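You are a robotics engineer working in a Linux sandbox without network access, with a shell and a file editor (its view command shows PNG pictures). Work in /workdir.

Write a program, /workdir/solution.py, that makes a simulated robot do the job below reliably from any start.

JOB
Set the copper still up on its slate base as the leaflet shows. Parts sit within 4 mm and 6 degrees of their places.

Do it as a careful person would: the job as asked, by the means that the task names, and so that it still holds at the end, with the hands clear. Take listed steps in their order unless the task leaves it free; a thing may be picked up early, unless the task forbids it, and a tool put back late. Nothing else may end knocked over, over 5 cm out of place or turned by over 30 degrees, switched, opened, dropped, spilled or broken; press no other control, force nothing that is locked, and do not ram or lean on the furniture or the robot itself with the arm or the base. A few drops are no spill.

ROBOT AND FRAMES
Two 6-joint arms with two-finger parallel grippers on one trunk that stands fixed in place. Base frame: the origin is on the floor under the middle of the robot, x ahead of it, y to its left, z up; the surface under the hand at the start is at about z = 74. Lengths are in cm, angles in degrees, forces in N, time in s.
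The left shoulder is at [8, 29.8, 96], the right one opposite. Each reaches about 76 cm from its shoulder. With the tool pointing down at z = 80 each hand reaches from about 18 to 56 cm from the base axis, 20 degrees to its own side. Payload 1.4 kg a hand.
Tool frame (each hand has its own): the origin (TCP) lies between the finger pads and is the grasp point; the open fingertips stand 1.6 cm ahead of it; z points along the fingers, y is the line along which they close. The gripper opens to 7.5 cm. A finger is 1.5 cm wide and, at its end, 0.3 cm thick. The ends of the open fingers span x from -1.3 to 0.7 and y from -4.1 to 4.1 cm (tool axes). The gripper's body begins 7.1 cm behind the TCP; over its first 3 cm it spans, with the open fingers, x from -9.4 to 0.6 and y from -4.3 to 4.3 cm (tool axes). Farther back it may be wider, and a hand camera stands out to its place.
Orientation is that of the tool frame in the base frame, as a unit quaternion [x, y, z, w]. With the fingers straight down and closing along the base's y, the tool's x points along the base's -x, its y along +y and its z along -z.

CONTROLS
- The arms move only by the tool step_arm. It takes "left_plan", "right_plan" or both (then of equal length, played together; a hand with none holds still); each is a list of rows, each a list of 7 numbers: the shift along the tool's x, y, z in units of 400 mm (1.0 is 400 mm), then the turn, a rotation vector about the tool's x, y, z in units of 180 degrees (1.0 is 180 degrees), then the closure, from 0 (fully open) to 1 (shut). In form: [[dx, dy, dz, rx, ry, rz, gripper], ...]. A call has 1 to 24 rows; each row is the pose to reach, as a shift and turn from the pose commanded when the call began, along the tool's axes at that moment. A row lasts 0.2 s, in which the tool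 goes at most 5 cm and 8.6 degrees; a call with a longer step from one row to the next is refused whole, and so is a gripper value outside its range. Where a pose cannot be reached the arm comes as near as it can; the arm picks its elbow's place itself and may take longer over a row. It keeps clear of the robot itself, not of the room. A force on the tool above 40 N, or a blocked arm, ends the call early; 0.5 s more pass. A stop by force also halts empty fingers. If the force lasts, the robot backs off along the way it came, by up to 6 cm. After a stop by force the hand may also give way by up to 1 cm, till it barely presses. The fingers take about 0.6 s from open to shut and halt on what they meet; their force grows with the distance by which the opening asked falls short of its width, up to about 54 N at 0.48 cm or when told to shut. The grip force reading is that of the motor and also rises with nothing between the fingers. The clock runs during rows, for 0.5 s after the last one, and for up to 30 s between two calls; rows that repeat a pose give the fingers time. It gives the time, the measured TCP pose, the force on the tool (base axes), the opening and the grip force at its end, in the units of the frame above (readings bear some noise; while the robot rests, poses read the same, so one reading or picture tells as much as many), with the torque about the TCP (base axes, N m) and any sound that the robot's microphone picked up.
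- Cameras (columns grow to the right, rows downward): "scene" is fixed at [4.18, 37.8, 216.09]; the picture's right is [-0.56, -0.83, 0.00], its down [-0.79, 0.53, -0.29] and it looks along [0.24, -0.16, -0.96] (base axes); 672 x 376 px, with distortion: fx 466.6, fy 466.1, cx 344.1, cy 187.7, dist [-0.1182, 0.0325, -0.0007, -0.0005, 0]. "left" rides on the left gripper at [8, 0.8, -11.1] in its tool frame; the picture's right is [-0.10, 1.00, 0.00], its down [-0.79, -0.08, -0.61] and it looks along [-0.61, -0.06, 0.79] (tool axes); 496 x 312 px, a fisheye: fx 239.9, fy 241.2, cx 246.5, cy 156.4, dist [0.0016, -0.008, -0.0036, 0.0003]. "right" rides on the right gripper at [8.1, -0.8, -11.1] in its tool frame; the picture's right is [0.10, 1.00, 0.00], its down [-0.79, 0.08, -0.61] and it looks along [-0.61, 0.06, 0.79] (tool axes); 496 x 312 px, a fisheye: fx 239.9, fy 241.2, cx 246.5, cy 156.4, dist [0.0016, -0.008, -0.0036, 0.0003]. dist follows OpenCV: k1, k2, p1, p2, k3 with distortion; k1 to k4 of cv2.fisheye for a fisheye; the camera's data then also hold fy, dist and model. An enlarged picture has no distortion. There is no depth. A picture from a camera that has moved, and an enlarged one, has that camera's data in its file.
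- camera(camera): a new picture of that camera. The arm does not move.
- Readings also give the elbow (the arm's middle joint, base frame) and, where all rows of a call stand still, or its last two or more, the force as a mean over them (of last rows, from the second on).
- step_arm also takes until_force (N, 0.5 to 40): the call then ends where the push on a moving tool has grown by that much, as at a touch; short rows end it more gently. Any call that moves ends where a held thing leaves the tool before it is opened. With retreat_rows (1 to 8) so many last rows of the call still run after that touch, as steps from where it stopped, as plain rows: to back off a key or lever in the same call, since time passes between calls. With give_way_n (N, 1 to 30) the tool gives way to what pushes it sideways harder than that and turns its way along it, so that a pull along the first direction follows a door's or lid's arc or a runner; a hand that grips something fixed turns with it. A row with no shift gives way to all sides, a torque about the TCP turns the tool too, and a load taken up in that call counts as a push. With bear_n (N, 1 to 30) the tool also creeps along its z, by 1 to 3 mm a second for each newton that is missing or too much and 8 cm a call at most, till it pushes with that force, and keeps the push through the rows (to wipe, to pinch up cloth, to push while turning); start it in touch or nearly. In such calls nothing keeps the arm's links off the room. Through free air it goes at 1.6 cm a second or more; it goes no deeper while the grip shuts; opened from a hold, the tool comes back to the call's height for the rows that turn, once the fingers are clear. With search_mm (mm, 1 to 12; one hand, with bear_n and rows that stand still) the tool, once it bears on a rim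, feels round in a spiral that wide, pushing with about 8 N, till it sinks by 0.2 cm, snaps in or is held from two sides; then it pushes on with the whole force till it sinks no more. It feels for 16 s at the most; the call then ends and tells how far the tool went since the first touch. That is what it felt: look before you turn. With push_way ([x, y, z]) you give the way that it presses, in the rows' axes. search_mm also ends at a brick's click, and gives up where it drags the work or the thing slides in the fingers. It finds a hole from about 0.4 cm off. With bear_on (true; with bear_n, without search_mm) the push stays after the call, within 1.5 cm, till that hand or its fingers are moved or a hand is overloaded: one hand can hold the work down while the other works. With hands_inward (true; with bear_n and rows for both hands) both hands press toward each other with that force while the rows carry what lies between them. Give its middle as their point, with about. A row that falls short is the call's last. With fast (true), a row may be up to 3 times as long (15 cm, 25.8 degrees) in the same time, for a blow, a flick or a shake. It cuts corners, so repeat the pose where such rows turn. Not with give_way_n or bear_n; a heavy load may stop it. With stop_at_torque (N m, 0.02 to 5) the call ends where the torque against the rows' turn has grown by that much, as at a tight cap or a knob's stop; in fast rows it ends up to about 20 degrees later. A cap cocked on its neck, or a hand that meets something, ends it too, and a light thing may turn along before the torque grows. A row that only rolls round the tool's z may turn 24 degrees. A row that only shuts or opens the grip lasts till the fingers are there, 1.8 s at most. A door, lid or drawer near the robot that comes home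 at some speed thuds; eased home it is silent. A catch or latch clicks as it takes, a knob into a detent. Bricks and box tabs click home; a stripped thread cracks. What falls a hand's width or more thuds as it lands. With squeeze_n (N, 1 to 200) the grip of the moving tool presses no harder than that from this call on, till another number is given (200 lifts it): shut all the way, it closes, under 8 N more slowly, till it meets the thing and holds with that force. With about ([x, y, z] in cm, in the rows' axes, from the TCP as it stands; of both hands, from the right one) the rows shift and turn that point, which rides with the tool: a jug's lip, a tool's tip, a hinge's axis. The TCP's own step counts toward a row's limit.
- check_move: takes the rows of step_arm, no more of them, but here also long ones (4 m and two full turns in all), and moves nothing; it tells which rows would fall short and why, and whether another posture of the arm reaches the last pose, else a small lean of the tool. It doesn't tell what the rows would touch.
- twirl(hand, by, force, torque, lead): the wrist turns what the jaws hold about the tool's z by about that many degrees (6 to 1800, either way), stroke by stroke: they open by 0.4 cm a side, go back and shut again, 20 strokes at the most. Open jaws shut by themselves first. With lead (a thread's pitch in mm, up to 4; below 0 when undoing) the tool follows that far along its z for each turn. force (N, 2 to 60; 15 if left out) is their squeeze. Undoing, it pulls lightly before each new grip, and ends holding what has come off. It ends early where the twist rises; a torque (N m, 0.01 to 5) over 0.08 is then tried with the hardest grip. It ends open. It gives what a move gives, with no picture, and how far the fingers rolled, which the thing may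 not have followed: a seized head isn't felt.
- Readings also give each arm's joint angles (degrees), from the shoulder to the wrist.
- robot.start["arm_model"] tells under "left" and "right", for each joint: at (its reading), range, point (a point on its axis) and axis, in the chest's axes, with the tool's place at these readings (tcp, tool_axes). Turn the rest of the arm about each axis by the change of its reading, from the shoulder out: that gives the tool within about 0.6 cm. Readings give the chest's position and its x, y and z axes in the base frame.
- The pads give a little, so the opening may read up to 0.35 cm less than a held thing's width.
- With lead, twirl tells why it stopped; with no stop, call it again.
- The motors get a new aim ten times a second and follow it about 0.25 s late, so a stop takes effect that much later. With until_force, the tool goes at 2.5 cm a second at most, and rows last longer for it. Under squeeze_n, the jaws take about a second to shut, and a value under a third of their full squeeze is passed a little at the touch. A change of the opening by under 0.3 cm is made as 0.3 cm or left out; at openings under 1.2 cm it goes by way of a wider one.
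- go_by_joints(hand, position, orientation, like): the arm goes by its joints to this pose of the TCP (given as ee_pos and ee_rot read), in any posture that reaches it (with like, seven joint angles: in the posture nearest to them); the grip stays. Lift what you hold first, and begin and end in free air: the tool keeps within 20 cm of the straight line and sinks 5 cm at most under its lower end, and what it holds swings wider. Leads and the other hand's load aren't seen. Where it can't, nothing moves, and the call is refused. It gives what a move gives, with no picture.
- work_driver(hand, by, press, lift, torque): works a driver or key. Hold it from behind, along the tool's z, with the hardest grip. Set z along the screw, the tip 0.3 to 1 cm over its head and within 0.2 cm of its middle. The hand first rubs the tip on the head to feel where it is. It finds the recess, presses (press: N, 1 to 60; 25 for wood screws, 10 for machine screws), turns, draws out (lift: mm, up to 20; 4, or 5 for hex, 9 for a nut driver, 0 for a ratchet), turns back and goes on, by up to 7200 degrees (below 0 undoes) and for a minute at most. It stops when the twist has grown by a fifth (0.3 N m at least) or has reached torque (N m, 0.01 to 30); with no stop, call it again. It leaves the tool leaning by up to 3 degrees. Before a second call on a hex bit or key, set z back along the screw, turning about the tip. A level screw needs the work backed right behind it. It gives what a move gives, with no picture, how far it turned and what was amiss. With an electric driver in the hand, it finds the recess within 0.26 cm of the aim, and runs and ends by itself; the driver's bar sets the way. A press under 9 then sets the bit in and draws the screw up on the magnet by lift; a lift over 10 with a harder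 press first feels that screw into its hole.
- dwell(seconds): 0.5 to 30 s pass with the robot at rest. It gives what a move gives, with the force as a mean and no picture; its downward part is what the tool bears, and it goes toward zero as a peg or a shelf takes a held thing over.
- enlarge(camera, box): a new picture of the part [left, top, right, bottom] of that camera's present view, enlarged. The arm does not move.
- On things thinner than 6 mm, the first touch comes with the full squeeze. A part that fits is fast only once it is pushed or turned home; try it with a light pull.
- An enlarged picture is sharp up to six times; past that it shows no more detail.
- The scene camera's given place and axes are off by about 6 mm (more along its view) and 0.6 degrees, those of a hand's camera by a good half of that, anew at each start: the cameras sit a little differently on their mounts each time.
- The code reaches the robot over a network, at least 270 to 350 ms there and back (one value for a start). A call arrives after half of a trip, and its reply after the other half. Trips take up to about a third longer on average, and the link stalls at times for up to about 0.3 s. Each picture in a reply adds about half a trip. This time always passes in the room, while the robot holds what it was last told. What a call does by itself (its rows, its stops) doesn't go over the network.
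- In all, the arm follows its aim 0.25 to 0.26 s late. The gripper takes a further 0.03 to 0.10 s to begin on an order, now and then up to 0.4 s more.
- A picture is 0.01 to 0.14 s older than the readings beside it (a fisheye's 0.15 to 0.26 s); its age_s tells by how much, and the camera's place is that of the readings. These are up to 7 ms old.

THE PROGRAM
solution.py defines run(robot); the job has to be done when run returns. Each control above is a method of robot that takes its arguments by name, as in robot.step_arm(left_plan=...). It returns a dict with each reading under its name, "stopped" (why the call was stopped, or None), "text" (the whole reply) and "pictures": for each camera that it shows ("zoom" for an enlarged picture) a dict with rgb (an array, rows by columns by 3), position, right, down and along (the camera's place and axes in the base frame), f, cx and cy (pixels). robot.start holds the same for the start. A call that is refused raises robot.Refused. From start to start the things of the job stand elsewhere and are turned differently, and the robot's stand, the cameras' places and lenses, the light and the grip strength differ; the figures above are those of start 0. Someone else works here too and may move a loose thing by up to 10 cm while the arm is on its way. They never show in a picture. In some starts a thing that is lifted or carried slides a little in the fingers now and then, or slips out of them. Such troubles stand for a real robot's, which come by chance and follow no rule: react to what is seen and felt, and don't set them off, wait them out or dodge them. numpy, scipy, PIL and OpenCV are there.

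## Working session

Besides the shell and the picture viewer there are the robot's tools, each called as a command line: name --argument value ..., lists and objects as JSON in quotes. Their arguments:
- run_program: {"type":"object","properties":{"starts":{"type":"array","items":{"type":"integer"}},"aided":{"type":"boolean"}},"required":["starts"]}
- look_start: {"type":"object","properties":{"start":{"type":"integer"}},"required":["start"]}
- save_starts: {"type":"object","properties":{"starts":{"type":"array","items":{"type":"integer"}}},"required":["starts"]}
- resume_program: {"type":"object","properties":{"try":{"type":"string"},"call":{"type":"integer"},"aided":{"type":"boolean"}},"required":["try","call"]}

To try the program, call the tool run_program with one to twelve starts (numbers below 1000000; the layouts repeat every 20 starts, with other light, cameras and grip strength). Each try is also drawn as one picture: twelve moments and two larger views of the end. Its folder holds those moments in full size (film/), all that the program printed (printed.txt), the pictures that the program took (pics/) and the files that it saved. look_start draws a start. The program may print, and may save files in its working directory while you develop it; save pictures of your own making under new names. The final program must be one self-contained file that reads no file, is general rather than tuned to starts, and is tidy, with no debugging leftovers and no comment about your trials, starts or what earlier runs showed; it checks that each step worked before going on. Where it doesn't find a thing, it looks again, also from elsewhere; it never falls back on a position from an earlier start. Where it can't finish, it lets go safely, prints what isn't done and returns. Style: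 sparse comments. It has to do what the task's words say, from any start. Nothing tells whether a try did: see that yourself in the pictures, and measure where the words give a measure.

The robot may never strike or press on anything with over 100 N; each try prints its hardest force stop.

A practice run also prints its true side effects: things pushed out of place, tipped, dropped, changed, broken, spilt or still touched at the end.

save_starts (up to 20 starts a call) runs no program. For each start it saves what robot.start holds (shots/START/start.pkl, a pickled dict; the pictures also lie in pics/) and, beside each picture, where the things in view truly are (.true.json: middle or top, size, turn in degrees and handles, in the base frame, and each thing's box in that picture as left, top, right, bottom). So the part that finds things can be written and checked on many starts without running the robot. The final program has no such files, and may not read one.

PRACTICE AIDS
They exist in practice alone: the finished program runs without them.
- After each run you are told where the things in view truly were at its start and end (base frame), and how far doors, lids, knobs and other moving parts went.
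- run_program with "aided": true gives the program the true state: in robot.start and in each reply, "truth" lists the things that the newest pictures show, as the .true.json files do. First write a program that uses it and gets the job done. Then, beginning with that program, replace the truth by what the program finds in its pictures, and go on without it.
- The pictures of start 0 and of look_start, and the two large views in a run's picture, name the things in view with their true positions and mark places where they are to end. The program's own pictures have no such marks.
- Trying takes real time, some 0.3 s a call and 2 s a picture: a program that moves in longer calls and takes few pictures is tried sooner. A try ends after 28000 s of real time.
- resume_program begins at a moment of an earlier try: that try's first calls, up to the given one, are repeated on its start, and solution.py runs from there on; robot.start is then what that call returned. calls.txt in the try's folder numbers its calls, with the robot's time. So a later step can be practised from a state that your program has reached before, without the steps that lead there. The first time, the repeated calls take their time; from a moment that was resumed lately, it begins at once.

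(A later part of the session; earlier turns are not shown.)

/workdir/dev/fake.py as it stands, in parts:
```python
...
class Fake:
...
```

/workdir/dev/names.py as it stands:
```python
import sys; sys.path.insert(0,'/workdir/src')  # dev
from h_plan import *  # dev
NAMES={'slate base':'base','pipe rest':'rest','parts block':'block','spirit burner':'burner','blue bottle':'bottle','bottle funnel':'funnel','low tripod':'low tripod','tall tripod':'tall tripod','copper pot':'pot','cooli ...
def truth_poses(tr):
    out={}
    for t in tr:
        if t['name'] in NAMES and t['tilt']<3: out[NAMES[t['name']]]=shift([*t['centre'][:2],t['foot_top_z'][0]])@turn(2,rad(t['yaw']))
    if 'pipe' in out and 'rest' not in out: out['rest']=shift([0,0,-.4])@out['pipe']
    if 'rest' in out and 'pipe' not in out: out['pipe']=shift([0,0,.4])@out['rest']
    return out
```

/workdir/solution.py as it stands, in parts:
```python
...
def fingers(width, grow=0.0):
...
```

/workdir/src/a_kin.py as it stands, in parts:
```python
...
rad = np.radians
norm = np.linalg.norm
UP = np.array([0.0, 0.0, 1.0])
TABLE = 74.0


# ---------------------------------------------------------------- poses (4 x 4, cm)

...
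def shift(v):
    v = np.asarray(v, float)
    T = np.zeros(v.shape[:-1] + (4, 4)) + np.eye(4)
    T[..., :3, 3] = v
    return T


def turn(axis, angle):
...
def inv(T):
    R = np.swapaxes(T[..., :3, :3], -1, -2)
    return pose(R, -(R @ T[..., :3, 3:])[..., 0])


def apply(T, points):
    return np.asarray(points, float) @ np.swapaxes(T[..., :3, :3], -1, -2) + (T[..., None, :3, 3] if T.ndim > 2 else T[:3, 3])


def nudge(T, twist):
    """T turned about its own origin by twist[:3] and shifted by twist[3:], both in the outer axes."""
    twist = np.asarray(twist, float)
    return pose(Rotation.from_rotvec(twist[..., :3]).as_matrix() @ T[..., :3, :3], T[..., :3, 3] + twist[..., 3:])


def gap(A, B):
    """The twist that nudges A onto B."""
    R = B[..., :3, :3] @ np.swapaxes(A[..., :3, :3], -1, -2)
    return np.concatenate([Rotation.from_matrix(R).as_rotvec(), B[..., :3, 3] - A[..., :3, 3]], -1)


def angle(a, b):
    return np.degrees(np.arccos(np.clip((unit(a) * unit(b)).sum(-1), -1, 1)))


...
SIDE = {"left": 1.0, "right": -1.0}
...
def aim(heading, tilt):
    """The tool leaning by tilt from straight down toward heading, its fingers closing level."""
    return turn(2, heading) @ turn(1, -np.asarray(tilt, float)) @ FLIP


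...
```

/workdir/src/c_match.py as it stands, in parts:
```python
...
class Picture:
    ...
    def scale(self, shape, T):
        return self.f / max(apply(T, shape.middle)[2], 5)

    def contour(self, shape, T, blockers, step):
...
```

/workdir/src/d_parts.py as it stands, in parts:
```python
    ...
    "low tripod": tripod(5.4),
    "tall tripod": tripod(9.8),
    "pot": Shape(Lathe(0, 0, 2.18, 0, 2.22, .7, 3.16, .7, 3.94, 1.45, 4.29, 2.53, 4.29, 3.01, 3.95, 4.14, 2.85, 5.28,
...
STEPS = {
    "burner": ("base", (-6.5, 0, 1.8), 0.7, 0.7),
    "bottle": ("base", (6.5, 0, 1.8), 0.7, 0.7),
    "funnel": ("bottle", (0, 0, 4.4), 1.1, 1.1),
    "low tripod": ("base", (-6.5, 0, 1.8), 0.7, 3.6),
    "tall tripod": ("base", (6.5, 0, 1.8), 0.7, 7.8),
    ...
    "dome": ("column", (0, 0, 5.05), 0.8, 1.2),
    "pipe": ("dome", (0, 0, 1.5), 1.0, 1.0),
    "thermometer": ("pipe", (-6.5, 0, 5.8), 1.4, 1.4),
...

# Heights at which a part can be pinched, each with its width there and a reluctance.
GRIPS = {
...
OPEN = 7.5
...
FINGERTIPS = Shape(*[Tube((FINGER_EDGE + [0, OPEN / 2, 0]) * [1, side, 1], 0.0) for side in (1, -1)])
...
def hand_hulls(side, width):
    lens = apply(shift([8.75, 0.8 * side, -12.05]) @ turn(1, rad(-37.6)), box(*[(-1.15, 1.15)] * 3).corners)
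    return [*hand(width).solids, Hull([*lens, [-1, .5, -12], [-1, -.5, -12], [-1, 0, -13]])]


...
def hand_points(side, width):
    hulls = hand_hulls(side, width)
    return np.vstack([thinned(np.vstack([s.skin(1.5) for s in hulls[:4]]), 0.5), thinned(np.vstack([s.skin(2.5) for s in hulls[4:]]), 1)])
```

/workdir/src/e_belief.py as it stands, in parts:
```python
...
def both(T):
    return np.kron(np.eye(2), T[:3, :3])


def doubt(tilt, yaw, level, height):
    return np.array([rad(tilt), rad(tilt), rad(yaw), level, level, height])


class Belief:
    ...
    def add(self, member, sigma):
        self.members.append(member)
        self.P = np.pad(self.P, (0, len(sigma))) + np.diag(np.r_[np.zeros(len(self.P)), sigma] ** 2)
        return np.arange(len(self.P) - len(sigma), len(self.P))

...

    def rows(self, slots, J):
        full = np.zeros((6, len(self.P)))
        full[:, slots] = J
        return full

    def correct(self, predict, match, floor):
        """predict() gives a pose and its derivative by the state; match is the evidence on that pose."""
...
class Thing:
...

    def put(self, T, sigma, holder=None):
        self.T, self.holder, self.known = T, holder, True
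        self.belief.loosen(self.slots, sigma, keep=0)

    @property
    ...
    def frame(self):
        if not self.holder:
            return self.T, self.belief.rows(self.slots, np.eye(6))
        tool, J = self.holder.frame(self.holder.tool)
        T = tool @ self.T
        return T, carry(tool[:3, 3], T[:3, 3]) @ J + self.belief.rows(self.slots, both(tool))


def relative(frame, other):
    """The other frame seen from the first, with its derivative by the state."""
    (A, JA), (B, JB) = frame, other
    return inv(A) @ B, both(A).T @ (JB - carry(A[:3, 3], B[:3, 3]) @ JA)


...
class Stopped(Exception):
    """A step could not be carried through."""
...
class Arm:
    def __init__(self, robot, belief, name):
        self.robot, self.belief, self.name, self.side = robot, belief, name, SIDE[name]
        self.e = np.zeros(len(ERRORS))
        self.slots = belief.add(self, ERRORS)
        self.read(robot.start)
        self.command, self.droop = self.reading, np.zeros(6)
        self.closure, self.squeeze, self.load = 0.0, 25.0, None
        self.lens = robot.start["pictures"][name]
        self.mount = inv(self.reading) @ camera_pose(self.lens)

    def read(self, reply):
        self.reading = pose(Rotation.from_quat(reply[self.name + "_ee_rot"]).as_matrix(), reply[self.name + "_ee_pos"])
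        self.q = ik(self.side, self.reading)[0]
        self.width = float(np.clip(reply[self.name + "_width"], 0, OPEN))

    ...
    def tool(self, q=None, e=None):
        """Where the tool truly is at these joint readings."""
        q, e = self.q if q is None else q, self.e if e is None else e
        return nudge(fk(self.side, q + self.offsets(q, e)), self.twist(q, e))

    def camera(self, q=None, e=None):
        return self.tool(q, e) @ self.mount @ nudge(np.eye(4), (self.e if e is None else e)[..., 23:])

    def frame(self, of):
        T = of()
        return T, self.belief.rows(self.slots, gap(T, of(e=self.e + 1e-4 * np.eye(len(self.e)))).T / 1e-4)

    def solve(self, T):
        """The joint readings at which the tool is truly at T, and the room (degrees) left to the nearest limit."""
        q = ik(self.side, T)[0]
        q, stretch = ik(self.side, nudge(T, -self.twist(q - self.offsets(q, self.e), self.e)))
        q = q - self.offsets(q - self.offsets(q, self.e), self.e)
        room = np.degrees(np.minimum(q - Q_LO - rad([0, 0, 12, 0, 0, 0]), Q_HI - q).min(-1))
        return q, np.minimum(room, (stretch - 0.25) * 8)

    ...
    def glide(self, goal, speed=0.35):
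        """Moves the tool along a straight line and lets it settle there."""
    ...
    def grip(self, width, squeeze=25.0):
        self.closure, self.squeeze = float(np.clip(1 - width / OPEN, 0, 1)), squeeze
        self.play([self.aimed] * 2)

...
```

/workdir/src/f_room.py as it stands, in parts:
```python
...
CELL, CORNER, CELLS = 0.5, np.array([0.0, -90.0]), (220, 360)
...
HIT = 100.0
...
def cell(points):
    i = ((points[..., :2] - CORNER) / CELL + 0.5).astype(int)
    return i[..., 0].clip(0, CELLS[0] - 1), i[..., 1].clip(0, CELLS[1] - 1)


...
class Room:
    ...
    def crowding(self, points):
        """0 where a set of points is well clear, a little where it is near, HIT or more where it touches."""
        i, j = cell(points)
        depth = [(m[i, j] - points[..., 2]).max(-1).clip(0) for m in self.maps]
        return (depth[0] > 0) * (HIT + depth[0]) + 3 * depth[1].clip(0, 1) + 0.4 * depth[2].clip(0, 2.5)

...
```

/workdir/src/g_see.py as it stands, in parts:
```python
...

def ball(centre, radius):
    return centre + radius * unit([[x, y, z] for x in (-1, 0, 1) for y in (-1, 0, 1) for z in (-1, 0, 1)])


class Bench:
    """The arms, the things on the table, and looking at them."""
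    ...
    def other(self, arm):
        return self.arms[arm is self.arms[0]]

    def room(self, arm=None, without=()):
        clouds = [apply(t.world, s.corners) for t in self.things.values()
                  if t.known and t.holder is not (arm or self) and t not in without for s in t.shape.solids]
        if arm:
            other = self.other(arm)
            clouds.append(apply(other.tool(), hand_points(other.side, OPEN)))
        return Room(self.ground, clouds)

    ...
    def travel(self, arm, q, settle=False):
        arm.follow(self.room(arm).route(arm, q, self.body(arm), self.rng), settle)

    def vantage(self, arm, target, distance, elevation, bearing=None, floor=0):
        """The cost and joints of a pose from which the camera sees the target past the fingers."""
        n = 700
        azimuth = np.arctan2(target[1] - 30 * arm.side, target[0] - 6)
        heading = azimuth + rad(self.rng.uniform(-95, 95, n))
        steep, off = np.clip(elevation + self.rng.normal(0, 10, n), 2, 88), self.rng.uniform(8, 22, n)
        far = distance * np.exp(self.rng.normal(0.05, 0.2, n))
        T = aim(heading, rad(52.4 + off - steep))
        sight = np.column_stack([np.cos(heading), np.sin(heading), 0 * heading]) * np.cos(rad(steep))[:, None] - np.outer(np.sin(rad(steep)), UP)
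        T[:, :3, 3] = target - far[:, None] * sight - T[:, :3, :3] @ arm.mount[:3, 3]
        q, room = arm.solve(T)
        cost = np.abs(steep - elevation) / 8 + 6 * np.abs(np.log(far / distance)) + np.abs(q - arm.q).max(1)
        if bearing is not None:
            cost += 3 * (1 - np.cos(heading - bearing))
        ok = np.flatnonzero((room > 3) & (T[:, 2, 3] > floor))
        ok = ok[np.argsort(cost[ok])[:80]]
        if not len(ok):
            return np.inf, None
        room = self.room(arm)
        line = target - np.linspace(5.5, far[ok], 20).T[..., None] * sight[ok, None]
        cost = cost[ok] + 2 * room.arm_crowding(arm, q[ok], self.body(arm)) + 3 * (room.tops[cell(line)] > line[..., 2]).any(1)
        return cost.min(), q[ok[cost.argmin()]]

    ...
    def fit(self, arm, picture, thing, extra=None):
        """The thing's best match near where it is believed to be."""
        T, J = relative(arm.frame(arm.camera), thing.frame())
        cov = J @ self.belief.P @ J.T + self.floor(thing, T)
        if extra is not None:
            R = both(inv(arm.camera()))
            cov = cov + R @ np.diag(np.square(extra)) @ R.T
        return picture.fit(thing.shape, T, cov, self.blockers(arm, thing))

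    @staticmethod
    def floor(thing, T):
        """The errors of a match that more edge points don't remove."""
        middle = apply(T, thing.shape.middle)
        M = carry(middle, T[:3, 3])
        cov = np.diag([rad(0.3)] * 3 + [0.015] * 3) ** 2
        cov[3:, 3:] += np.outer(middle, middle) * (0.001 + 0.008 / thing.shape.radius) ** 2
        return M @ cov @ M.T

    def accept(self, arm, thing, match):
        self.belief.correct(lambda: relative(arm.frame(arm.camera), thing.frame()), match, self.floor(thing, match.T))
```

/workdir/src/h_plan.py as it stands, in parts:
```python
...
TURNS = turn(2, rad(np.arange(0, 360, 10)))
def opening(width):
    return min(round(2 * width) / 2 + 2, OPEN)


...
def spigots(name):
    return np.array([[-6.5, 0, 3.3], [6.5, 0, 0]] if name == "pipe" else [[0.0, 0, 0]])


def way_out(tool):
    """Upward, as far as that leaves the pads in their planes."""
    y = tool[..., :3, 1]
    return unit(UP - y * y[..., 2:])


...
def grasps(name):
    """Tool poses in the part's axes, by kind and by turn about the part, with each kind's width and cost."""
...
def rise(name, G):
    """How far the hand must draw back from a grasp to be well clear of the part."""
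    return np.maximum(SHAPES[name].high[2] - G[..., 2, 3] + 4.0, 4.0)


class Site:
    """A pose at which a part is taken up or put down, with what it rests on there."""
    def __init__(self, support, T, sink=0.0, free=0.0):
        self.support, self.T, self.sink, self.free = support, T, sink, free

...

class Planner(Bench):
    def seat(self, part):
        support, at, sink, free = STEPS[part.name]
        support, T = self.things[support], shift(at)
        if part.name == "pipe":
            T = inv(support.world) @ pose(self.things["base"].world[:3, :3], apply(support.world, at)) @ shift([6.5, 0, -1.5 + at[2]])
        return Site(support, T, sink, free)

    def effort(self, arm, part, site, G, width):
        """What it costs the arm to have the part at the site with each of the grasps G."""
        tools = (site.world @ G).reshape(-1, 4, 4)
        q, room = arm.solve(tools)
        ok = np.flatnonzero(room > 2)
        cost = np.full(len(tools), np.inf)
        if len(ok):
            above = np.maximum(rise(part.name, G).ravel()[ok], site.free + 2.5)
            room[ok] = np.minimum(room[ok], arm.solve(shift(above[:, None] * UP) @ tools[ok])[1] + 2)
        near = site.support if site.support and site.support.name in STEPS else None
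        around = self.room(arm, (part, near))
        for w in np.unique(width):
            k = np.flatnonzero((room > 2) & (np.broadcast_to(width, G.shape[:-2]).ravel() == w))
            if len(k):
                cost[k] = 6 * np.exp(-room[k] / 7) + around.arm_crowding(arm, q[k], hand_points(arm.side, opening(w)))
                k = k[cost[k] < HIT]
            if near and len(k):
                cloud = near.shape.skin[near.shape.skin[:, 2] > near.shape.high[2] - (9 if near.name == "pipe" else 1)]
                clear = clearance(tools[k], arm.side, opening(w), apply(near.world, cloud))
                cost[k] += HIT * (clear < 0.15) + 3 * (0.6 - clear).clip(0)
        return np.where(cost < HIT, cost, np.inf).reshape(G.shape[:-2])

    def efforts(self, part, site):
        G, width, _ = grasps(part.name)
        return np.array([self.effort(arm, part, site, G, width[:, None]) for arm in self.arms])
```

View /workdir/dev/a.png

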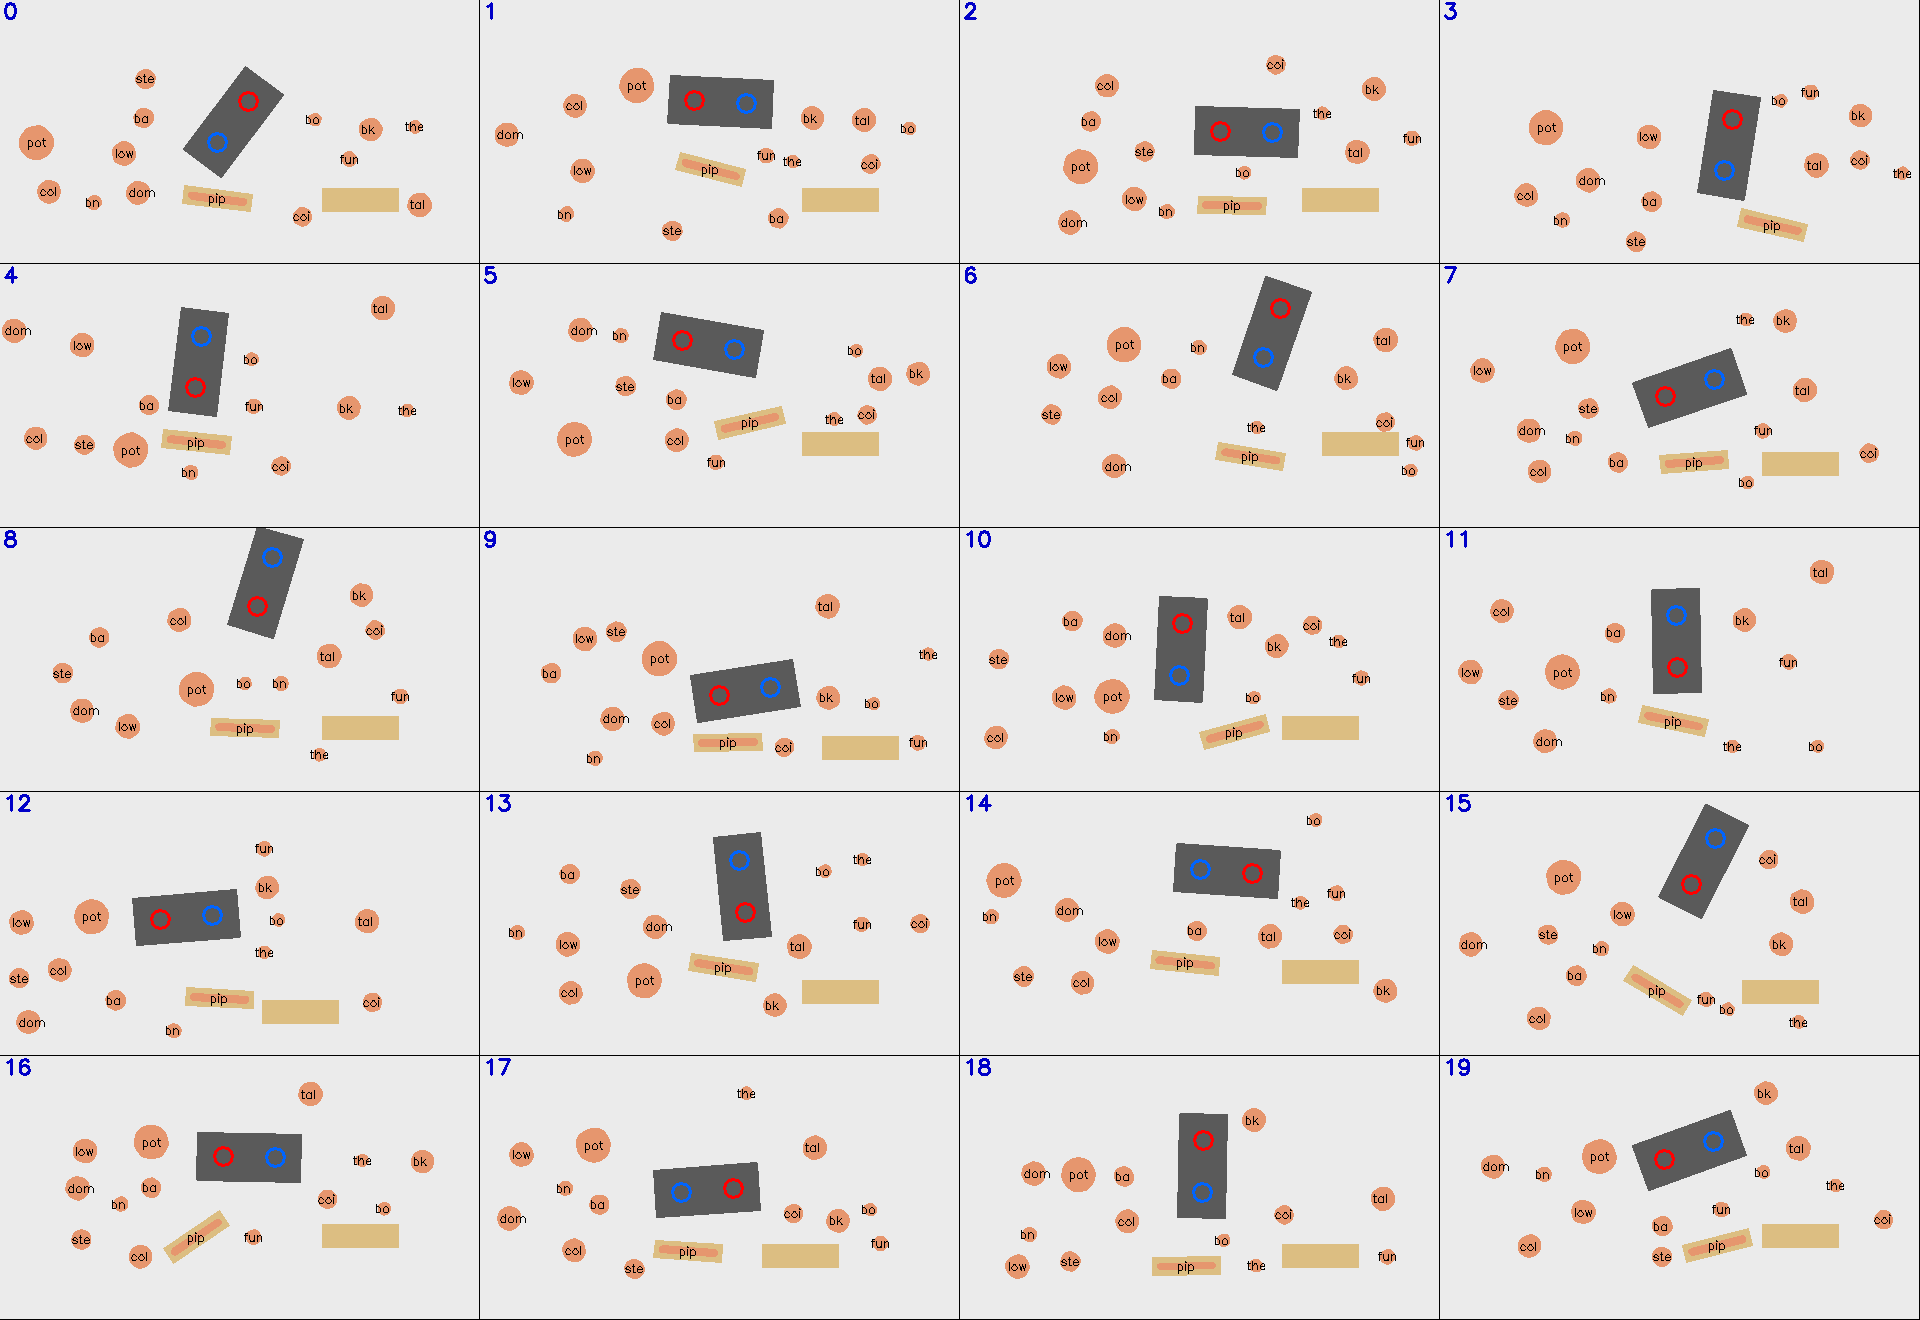

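```bash
cd /workdir/src; python3 - <<'E'
s=open('e_belief.py').read()
s=s.replace("""    def rows(self, slots, J):""","""    def derive(self, slots, J):
        self.P[slots] = J @ self.P
        self.P[:, slots] = self.P @ J.T

    def rows(self, slots, J):""")
s=s.replace("""    def put(self, T, sigma, holder=None):
        self.T, self.holder, self.known = T, holder, True
        self.belief.loosen(self.slots, sigma, keep=0)
""","""    def put(self, T, sigma):
        self.T, self.holder, self.known = T, None, True
        self.belief.loosen(self.slots, sigma, keep=0)

    def loosen(self, sigma):
        self.belief.loosen(self.slots, sigma)

    def pass_to(self, arm):
        \"\"\"From now on it goes with this arm, or with the room if there is none.\"\"\"
        self.T, J = relative(arm.frame(arm.tool), self.frame()) if arm else self.frame()
        self.belief.derive(self.slots, J)
        (arm or self.holder).load, self.holder = arm and self, arm
""")
open('e_belief.py','w').write(s)

s=open('g_see.py').read()
s=s.replace("""def ball(centre, radius):""","""SLIDE = np.array([rad(1), rad(6), rad(1), 0.3, 0.03, 0.3])


def ball(centre, radius):""")
s=s.replace("""            clouds.append(apply(other.tool(), hand_points(other.side, OPEN)))""","""            clouds += [apply(other.tool(), s.corners) for s in hand_hulls(other.side, OPEN)]""")
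s=s.replace("""    def vantage(""","""    def park(self, arm):
        q = arm.solve(shift([27, 50 * arm.side, 105]) @ aim(0.8 * arm.side, 0.35))[0]
        if np.abs(q - arm.q).max() > rad(10):
            self.travel(arm, q)

    def vantage(""")
s=s.replace("""            R = both(inv(arm.camera()))
""","""            R = both(inv(arm.camera()) @ (thing.holder.tool() if thing.holder else np.eye(4)))
""")
s=s.replace("""    @staticmethod
    def floor(thing, T):""","""    @staticmethod
    def floor(shape, T):""").replace("apply(T, thing.shape.middle)\n        M","apply(T, shape.middle)\n        M").replace("0.008 / thing.shape.radius","0.008 / shape.radius").replace("self.floor(thing, ","self.floor(thing.shape, ")
s+='''
    def gauge(self, arm):
        """Finds where the camera sits on the hand from the look of the open fingers."""
        def predict():
            return relative(arm.frame(arm.camera), arm.frame(arm.tool))
        picture = arm.enlarge(apply(arm.tool(), [[0, y, z] for y in (-5.5, 5.5) for z in (-4, 3)]))
        T, cov = predict()[0], np.diag([0.005] * 3 + [0.3] * 3) ** 2
        match = max((picture.fit(FINGERTIPS, nudge(T, [0, 0, 0, 0, 0, d]), cov) for d in np.arange(-2, 2.1, 0.5)), key=lambda m: m.score)
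        note("gauge", arm.name, match.score)  # dev
        if match.score > 0.7:
            self.belief.correct(predict, match, self.floor(FINGERTIPS, T))
        return match.score > 0.7

    def see(self, arm, picture, thing):
        """Matches a thing where it is believed to be, or else somewhat off. None if it is hardly in view."""
        match = self.fit(arm, picture, thing)
        if match.count < 120:
            return None
        first = match.score  # dev
        if match.score < 0.62:
            extra = 2 * SLIDE if thing.holder else doubt(3, 6, 0.7, 0.4)
            wide = self.fit(arm, picture, thing, extra)
            if wide.score > max(match.score + 0.08, 0.5):
                match = wide
                thing.loosen(extra)
        note("see", thing.name, first, match.score, match.count)  # dev
        if match.score < 0.38:
            return False
        self.accept(arm, thing, match)
        return True

    def look(self, arm, points, *things):
        """Takes a picture of the points and tells which of the things are seen in it."""
        picture = arm.enlarge(points)
        seen = {thing: self.see(arm, picture, thing) for thing in things if thing and thing.known}
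        note("looked", self, arm)  # dev
        return seen
'''
open('g_see.py','w').write(s)
s=open('a_kin.py').read()
s=s.replace("TABLE = 74.0\n","TABLE = 74.0\nHOOK = []  # dev\ndef note(*a): [h(*a) for h in HOOK]  # dev\n")
open('a_kin.py','w').write(s)
import re
s=open('h_plan.py').read()
a=s.index("class Planner(Bench):"); b=s.index("    def effort(")
s=s[:a]+'''class Span(Site):
    """The pipe's seat, from the dome's neck to the coil's cup."""

    def __init__(self, dome, coil):
        super().__init__(dome, None, *STEPS["pipe"][2:])
        self.beside = coil

    @property
    def world(self):
        ends = np.array([apply(self.support.world, STEPS["pipe"][1]), apply(self.beside.world, [0, 0, 8.8])])
        x, y, z = ends[1] - ends[0]
        dip = np.arctan2(-z, np.hypot(x, y)) - np.arctan2(3.3, 13)
        return shift(ends.mean(0)) @ turn(2, np.arctan2(y, x)) @ turn(1, dip) @ shift(-spigots("pipe").mean(0))


def fold(name, cost):
    """The cost of each grasp if the part may be turned about its axis; tripods are best set as the leaflet has them."""
    least = cost.min(-1, keepdims=True) + np.zeros(cost.shape)
    if "tripod" in name:
        return np.minimum(least + 3, np.min([np.roll(cost, k, -1) for k in (0, 12, 24)], 0))
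    return least


class Planner(Bench):
    def seat(self, part):
        if part.name == "pipe":
            return Span(self.things["dome"], self.things["coil"])
        support, at, sink, free = STEPS[part.name]
        return Site(self.things[support], shift(at), sink, free)

'''+s[b:]
s=s.replace("self.support, self.T, self.sink, self.free = support, T, sink, free","self.support, self.T, self.sink, self.free, self.beside = support, T, sink, free, None")
s=s.replace("def effort(self, arm, part, site, G, width):","def effort(self, arm, part, site, G, width, least=3):").replace("(room > 2)","(room > least)")
s+='''
    def spots(self, part, count):
        """Free places on the table where a part can stand."""
        taken = self.room(None, (part,)).tops > TABLE + 0.1
        free = cv2.distanceTransform((~taken).astype(np.uint8), cv2.DIST_L2, 5) * CELL
        points = self.rng.uniform([28, -45, TABLE], [60, 45, TABLE], (400, 3))
        merit = (free[cell(points)] - part.shape.high[0] - 2.5).clip(None, 5)
        merit[merit < 0] = -np.inf
        found = []
        while len(found) < count and np.isfinite(merit.max()):
            found.append(points[np.argmax(merit - 0.1 * np.abs(points[:, 1]))])
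            merit[norm(points - found[-1], axis=1) < 10] = -np.inf
        return [Site(None, shift(p)) for p in found]

    def vacant(self, part, site):
        cloud = apply(site.world, part.shape.skin)
        return self.room(None, (part, site.support)).crowding(cloud + 0.5 * UP) < HIT

    def stations(self, part):
        """Where a part can wait for another grasp: stems go into a hole, the pipe swings round on its post."""
        rest, block = self.things["rest"], self.things["block"]
        if part.name == "pipe":
            sites = [Site(rest, shift([-6.5, 0, 0.4]) @ T @ shift([6.5, 0, 0]), 1, 1) for T in TURNS[::3]]
        elif part.name in STEMS:
            stem = STEMS[part.name]
            sites = [Site(block, shift([-7, 0, 2 - stem]), stem, stem), Site(rest, shift([-6.5, 0, 4.7 - stem]), stem, stem)]
        else:
            return self.spots(part, 6)
        return [s for s in sites if s.support.known and self.vacant(part, s) and apply(s.world, spigots(part.name))[:, 0].min() > 24]

    def plan(self, part, goals):
        """The cost of getting the part to one of the goals with each grasp, and from each site on the way."""
        own = grasps(part.name)[2][:, None]
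        value = np.min([fold(part.name, self.efforts(part, goal)) for goal in goals], 0) + own
        stations = self.stations(part)
        tables = [self.efforts(part, site) for site in stations]
        onward = []
        for _ in range(2):
            onward = [(table + value).min() + 10 for table in tables]
            value = np.min([value, *[fold(part.name, table) + own + cost for table, cost in zip(tables, onward)]], 0)
        return value, [(goal, 0) for goal in goals] + list(zip(stations, onward))
'''
open('h_plan.py','w').write(s)
s=open('d_parts.py').read()
s=s.replace('"pipe": ("dome", (0, 0, 1.5), 1.0, 1.0)','"pipe": ("dome", (0, 0, 4.8), 1.0, 1.0)')
s=s.replace("# Heights at which",'STEMS = {"funnel": 1.11, "coil": 1.61, "thermometer": 1.39}\n\n# Heights at which')
open('d_parts.py','w').write(s)
E
cat > j_move.py <<'E'
from h_plan import *  # dev


# ---------------------------------------------------------------- taking up and putting down

class Lost(Stopped):
    """A thing isn't where it was."""

    def __init__(self, thing):
        super().__init__(f"the {thing.name} is not where it was")
        self.thing = thing


def offset(name, T, goal):
    """How far a part is off a goal: sideways and upward at its spigots, and its lean in degrees."""
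    d = apply(inv(goal) @ T, spigots(name)) - spigots(name)
    return norm(d[:, :2], axis=1).max(), d[:, 2].max(), angle(T[:3, 2], goal[:3, 2])


class Worker(Planner):
    def below(self, site):
        """What a site rests on, from the table up."""
        things = [site.beside, site.support]
        for thing in things:
            if thing and thing.name in self.seated and self.seat(thing).support not in things:
                things.append(self.seat(thing).support)
        return [thing for thing in things[::-1] if thing]

    def watch(self, arm, part, site, margin=1.0):
        """Looks at a part together with the place where it is to be."""
        middles = [part.middle, *apply(site.world, spigots(part.name))]
        points = np.vstack([apply(part.world, part.shape.corners), *[ball(p, 3.0) for p in middles]])
        points = np.vstack([ball(p, margin) for p in points[::5]])
        for _ in range(2):
            seen = self.look(arm, points, *self.below(site), part)
            if seen[part] and (not site.support or any(seen[thing] for thing in self.below(site))):
                return seen
        raise Lost(site.support if seen[part] else part)

    def pick(self, arm, part, site, G, width):
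        note("pick", part.name, arm.name, G)  # dev
        self.park(self.other(arm))
        arm.grip(opening(width))
        out = way_out(part.world @ G) * rise(part.name, G)
        self.travel(arm, arm.solve(shift(out) @ part.world @ G)[0], settle=True)
        part.loosen(doubt(0.2, 0.5, 0.1, 0.02))
        self.watch(arm, part, site, 3.0)
        if norm(gap(arm.tool(), shift(out) @ part.world @ G)[3:]) > 0.4:
            arm.glide(shift(out) @ part.world @ G)
            self.watch(arm, part, site)
        for _ in range(4):
            arm.glide(part.world @ G)
            self.watch(arm, part, site)
            note("approach", gap(arm.tool(), part.world @ G))  # dev
            if norm(gap(arm.tool(), part.world @ G)[3:]) < 0.15:
                break
        arm.grip(min(width + 0.8, OPEN))
        arm.grip(0)
        note("closed", arm.width, width)  # dev
        if abs(arm.width + 0.1 - width) > 0.5:
            arm.grip(opening(width))
            arm.glide(shift(out) @ arm.tool())
            raise Lost(part)
        part.pass_to(arm)
        part.loosen(np.r_[rad([2, 2, 2]), 0.1, 0.15, 0.1])
        self.seated.discard(part.name)
        self.width = width
        arm.glide(shift((site.free + 3) * UP) @ arm.tool())
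        self.watch(arm, part, Site(None, part.world))

    def place(self, arm, site, spin):
        part = arm.load
        note("place", part.name, arm.name, site)  # dev

        def tool_at(height):
            return site.world @ shift(height * UP) @ spin @ inv(part.T)

        def check():
            part.loosen(0.05 * SLIDE)
            self.watch(arm, part, site)
            note("offset", offset(part.name, part.world, site.world @ spin))  # dev
            return offset(part.name, part.world, site.world @ spin)

        def hover(height, tolerance):
            for _ in range(5):
                arm.glide(tool_at(height))
                aside, above, lean = check()
                if aside < tolerance and lean < 1.5 and abs(above - height) < 0.3:
                    return

        self.travel(arm, arm.solve(tool_at(site.free + 2.5))[0], settle=True)
        part.loosen(0.5 * SLIDE)
        self.watch(arm, part, site, 2.5)
        hover(site.free + 1.2, 0.4)
        for height in np.arange(site.free + 0.4, site.sink + 1, -2.5):
            hover(height, 0.15)
        for _ in range(3):
            hover(site.sink + 0.35, 0.06)
            for height in np.linspace(site.sink, 0.08, int(site.sink / 2) + 2)[1:]:
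                arm.glide(tool_at(height), 0.2)
                aside, above, lean = check()
            if 0.25 < above < site.sink - 0.2:
                arm.glide(tool_at(0.05), 0.2)
                aside, above, lean = check()
            if above < max(0.3, site.sink / 2):
                break
        else:
            hover(site.free + 2.5, 0.4)
            raise Stopped(f"the {part.name} would not go in")
        G = inv(part.T)
        part.pass_to(None)
        part.loosen(doubt(1.5, 1.5, 0.08, 0.15))
        arm.grip(min(self.width + 0.6, OPEN))
        arm.grip(opening(self.width))
        arm.glide(shift(way_out(arm.tool()) * rise(part.name, G)) @ arm.tool())
        self.watch(arm, part, site)
        aside, above, lean = offset(part.name, part.world, site.world @ spin)
        note("placed", part.name, aside, above, lean)  # dev
        return aside < 0.3 and abs(above) < 0.25 and lean < 4

    def transfer(self, part, goals):
        """Brings a part to one of the goals, by way of stations if need be."""
        here = self.sites.get(part.name) or Site(None, part.world)
        value, options = self.plan(part, goals)
        if not part.holder:
            G, width, _ = grasps(part.name)
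            cost = self.efforts(part, Site(here.support, inv(here.support.world) @ part.world if here.support else part.world, here.sink, here.free)) + value
            if not np.isfinite(cost.min()):
                raise Stopped(f"no grasp will do for the {part.name}")
            k, kind, around = np.unravel_index(cost.argmin(), cost.shape)
            note("plan", part.name, cost.min())  # dev
            self.pick(self.arms[k], part, here, G[kind, around], width[kind])
        arm = part.holder
        spins = TURNS[:1] if part.name == "pipe" else TURNS
        odd = 3 * (np.arange(len(spins)) % 12 > 0) * ("tripod" in part.name)
        cost = np.array([self.effort(arm, part, site, spins @ inv(part.T), self.width, 0) + onward + odd for site, onward in options])
        if not np.isfinite(cost.min()):
            raise Stopped(f"there is nowhere to put the {part.name}")
        k, spin = np.unravel_index(cost.argmin(), cost.shape)
        self.sites[part.name] = options[k][0]
        return self.place(arm, options[k][0], spins[spin]) and options[k][0] in goals
E
cd ../dev; sed -i 's/from h_plan import/from j_move import/' names.py
cat > rec.py <<'E'
from names import *  # dev
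import pickle,time,traceback
if 'HOOK' not in globals():
    HOOK=[]
    def note(*a): [h(*a) for h in HOOK]
class Rec:
    """logs all that passes"""
    def __init__(s,robot):
        s.r=robot; s.start=robot.start; s.Refused=robot.Refused; s.f=open('log.pkl','wb'); s.txt=open('log.txt','w'); s.n=0; s.np=0; s.t=0; s.truth=robot.start.get('truth'); HOOK[:]=[s.note]; s.line=''
        s.put('start',{k:v for k,v in robot.start.items()})
    def put(s,*a): pickle.dump(a,s.f); s.f.flush()
    def say(s,x): s.txt.write(x+'\n'); s.txt.flush()
    def step_arm(s,**k):
        r=s.r.step_arm(**k); s.n+=1; s.t=r.get('t',0); s.put('step',s.n,k,{a:b for a,b in r.items() if a not in('pictures',)})
        if r['stopped']: s.say(f"  STOP call {s.n}: {r['stopped']}")
        if 'sound' in r.get('text','').lower() or 'heard' in r.get('text','').lower(): s.say('  SOUND '+' '.join(l for l in r['text'].split('\n') if 'sound' in l.lower() or 'heard' in l.lower())[:100])
        return r
    def enlarge(s,**k):
        r=s.r.enlarge(**k); s.n+=1; s.np+=1; z=dict(r['pictures']['zoom']); s.truth=r.get('truth')
        z['rgb']=cv2.imencode('.jpg',z['rgb'][...,::-1],[1,97,cv2.IMWRITE_JPEG_SAMPLING_FACTOR,cv2.IMWRITE_JPEG_SAMPLING_FACTOR_444])[1]; s.put('pic',s.np,k,z,s.truth); return r
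    def note(s,k,*a):
        f=lambda v:' '.join(f'{x:.2f}' for x in np.ravel(v))
        if k=='see': s.line+=f' {a[0][:6]}:{a[2]*100:.0f}'+(f'({a[1]*100:.0f})' if a[1]!=a[2] else '')
        elif k=='looked':
            b,arm=a; s.put('state',s.np,dict(arm=arm.name,q=arm.q,e=arm.e,width=arm.width,cam=arm.camera(),tool=arm.tool(),tools={x.name:(x.tool(),x.width) for x in b.arms},things={n:t.world for n,t in b.things.items() if t.known},line=s.line))
            s.say(f'   p{s.np} c{s.n}{s.line}'); s.line=''
        elif k=='pick': s.say(f'PICK {a[0]} {a[1]} tilt {angle(a[2][:3,2],-UP):.0f} t={s.t:.0f} c{s.n} cpu {time.process_time():.0f}')
        elif k=='place': s.say(f'PLACE {a[0]} {a[1]} on {a[2].support and a[2].support.name} t={s.t:.0f} c{s.n}')
        elif k=='approach': s.say('     appr '+f(a[0][3:]))
        else: s.say('     '+k+' '+' '.join(x if isinstance(x,str) else f(x) for x in a))
E
cat > e7.py <<'E'
from rec import *  # dev
def run(robot):
    R=Rec(robot); b=Worker(R); b.seated=set(); b.sites={}
    def know(force=None):
        for n,T in truth_poses(R.truth).items():
            t=b.things[n]
            if n in b.seated or t.holder: continue
            if not t.known or n==force or (norm(t.T[:3,3]-T[:3,3])>3 and n not in b.sites): t.put(T,doubt(.1,1,.1,.05)); R.say('KNOW '+n)
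    know()
    x=np.arange(CELLS[0])[:,None]*CELL; y=np.arange(CELLS[1])*CELL-90
    b.ground[:]=TABLE+np.clip(np.minimum(x-68,y-18)*3,0,30)
    for a in b.arms: b.park(a)
    for a in b.arms:
        b.gauge(a)
        for tx,ty,d in [(55,3,50),(55,3,42),(36,4,42),(64,4,42)]+[(tx,ty*a.side+4,42) for tx,ty in ((64,24),(64,48),(36,48),(36,24))]:
            p=np.array([tx,ty,76.]); c,q=b.vantage(a,p,d,55,floor=94); b.travel(a,q); R.put('tile',tx,ty,d)
            pic=a.enlarge(ball(p,17+(d-42))); know()
            for n in ('base','pot','rest','block','tall tripod','column','bucket'):
                if b.things[n].known: b.see(a,pic,b.things[n])
            note('looked',b,a)
        b.park(a)
    b.sites['pipe']=Site(b.things['rest'],shift([0,0,.4]),1,1)
    for n in STEPS:
        p=b.things[n]; ok=False
        for k in range(5):
            try:
                ok=b.transfer(p,[b.seat(p)])
                if ok: break
            except Lost as e:
                R.say(f'LOST {e}'); a=p.holder or b.arms[int(np.argmin([norm(x.tool()[:3,3]-p.middle) for x in b.arms]))]
                if p.holder and a.width>.5: continue
                if p.holder: p.pass_to(None)
                a.enlarge(ball(p.middle,25)); know(e.thing.name)
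            except Stopped as e:
                R.say(f'STOPPED {e}')
                if 'no grasp' in str(e) or 'nowhere' in str(e): break
            except Exception: R.say(traceback.format_exc()); break
        if not ok: print('failed',n); return
        b.seated.add(n)
    for a in b.arms: b.park(a)
    print('done',R.t,time.process_time())
E
cat > fk7.py <<'E'
from fake import *
import os,e7,g_see
os.makedirs('/tmp/w',exist_ok=True); os.chdir('/tmp/w')
g_see.Bench.see=lambda *a:True
g_see.Bench.gauge=lambda *a:True
F=Fake.step_arm
def step(s,**k):
    r=F(s,**k)
    for h in SIDE:
        if h+'_plan' in k:
            if r[h+'_width']<.01: r[h+'_width']=s.r[h+'_width']=s.__dict__.get('w'+h,0)
            else: s.__dict__['w'+h]=r[h+'_width']-.8
    r['t']=s.t; return r
Fake.step_arm=step
for k in sys.argv[1:]:
    r=Fake(int(k)); e7.run(r); print(k,r.n,r.np); os.system("grep -A12 -E 'STOPPED|Trace|LOST' log.txt | grep -v '^   ' | head -12")
E
time python3 fk7.py 0 1 4 14 16
```

```text
done 830.8000000000011 5.845544548
0 269 154
done 753.2000000000008 9.894536136
1 243 138
done 810.4000000000009 14.329949914
4 267 154
failed steam plate
14 219 124
done 809.8000000000011 22.672621831
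16 266 146
real	0m18.275s
user	0m22.391s
sys	0m0.367s
```

```bash
cd /workdir; ls; ls src dev; wc -l src/*; cat dev/build.sh
```

```text
dev
pics
runs
shots
solution.py
src
start0
dev:
a.png
b.png
b1.pkl
b1.py
b2.py
b3.py
build.sh
c.png
c1.py
e1.py
e2.py
e3.py
e4.py
e5.py
e6.py
e7.py
f1.pkl
f1.py
f2.py
f3.py
fake.py
fing.py
fk7.py
geo.py
h1.py
h2.py
k1.py
k2.py
k3.pkl
k3.py
kin.py
km.py
leaf.png
leaf.py
lg.py
names.py
ov.py
ov0.png
ov1.png
ov2.png
ov3.png
p1.py
p2.py
pl.py
r13.py
reach.py
rec.py
rect.py
refine.py
shapes0.py
sheet.py
t.py
vis.py
x0.py

src:
a_kin.py
b_solids.py
c_match.py
d_parts.py
e_belief.py
f_room.py
g_see.py
h_plan.py
j_move.py
  116 src/a_kin.py
  164 src/b_solids.py
  142 src/c_match.py
  135 src/d_parts.py
  238 src/e_belief.py
   81 src/f_room.py
  127 src/g_see.py
  171 src/h_plan.py
  141 src/j_move.py
 1315 total
#!/bin/bash
# build.sh last_module_letter extra files...
cd /workdir/src; last=$1; shift
(for f in [a-$last]_*.py; do grep -v '  # dev$' $f; done; for f in "$@"; do echo; echo; grep -v '  # dev$' /workdir/dev/$f; done) > /workdir/solution.py
python3 -c "import ast;ast.parse(open('/workdir/solution.py').read())" && wc -l /workdir/solution.py
```

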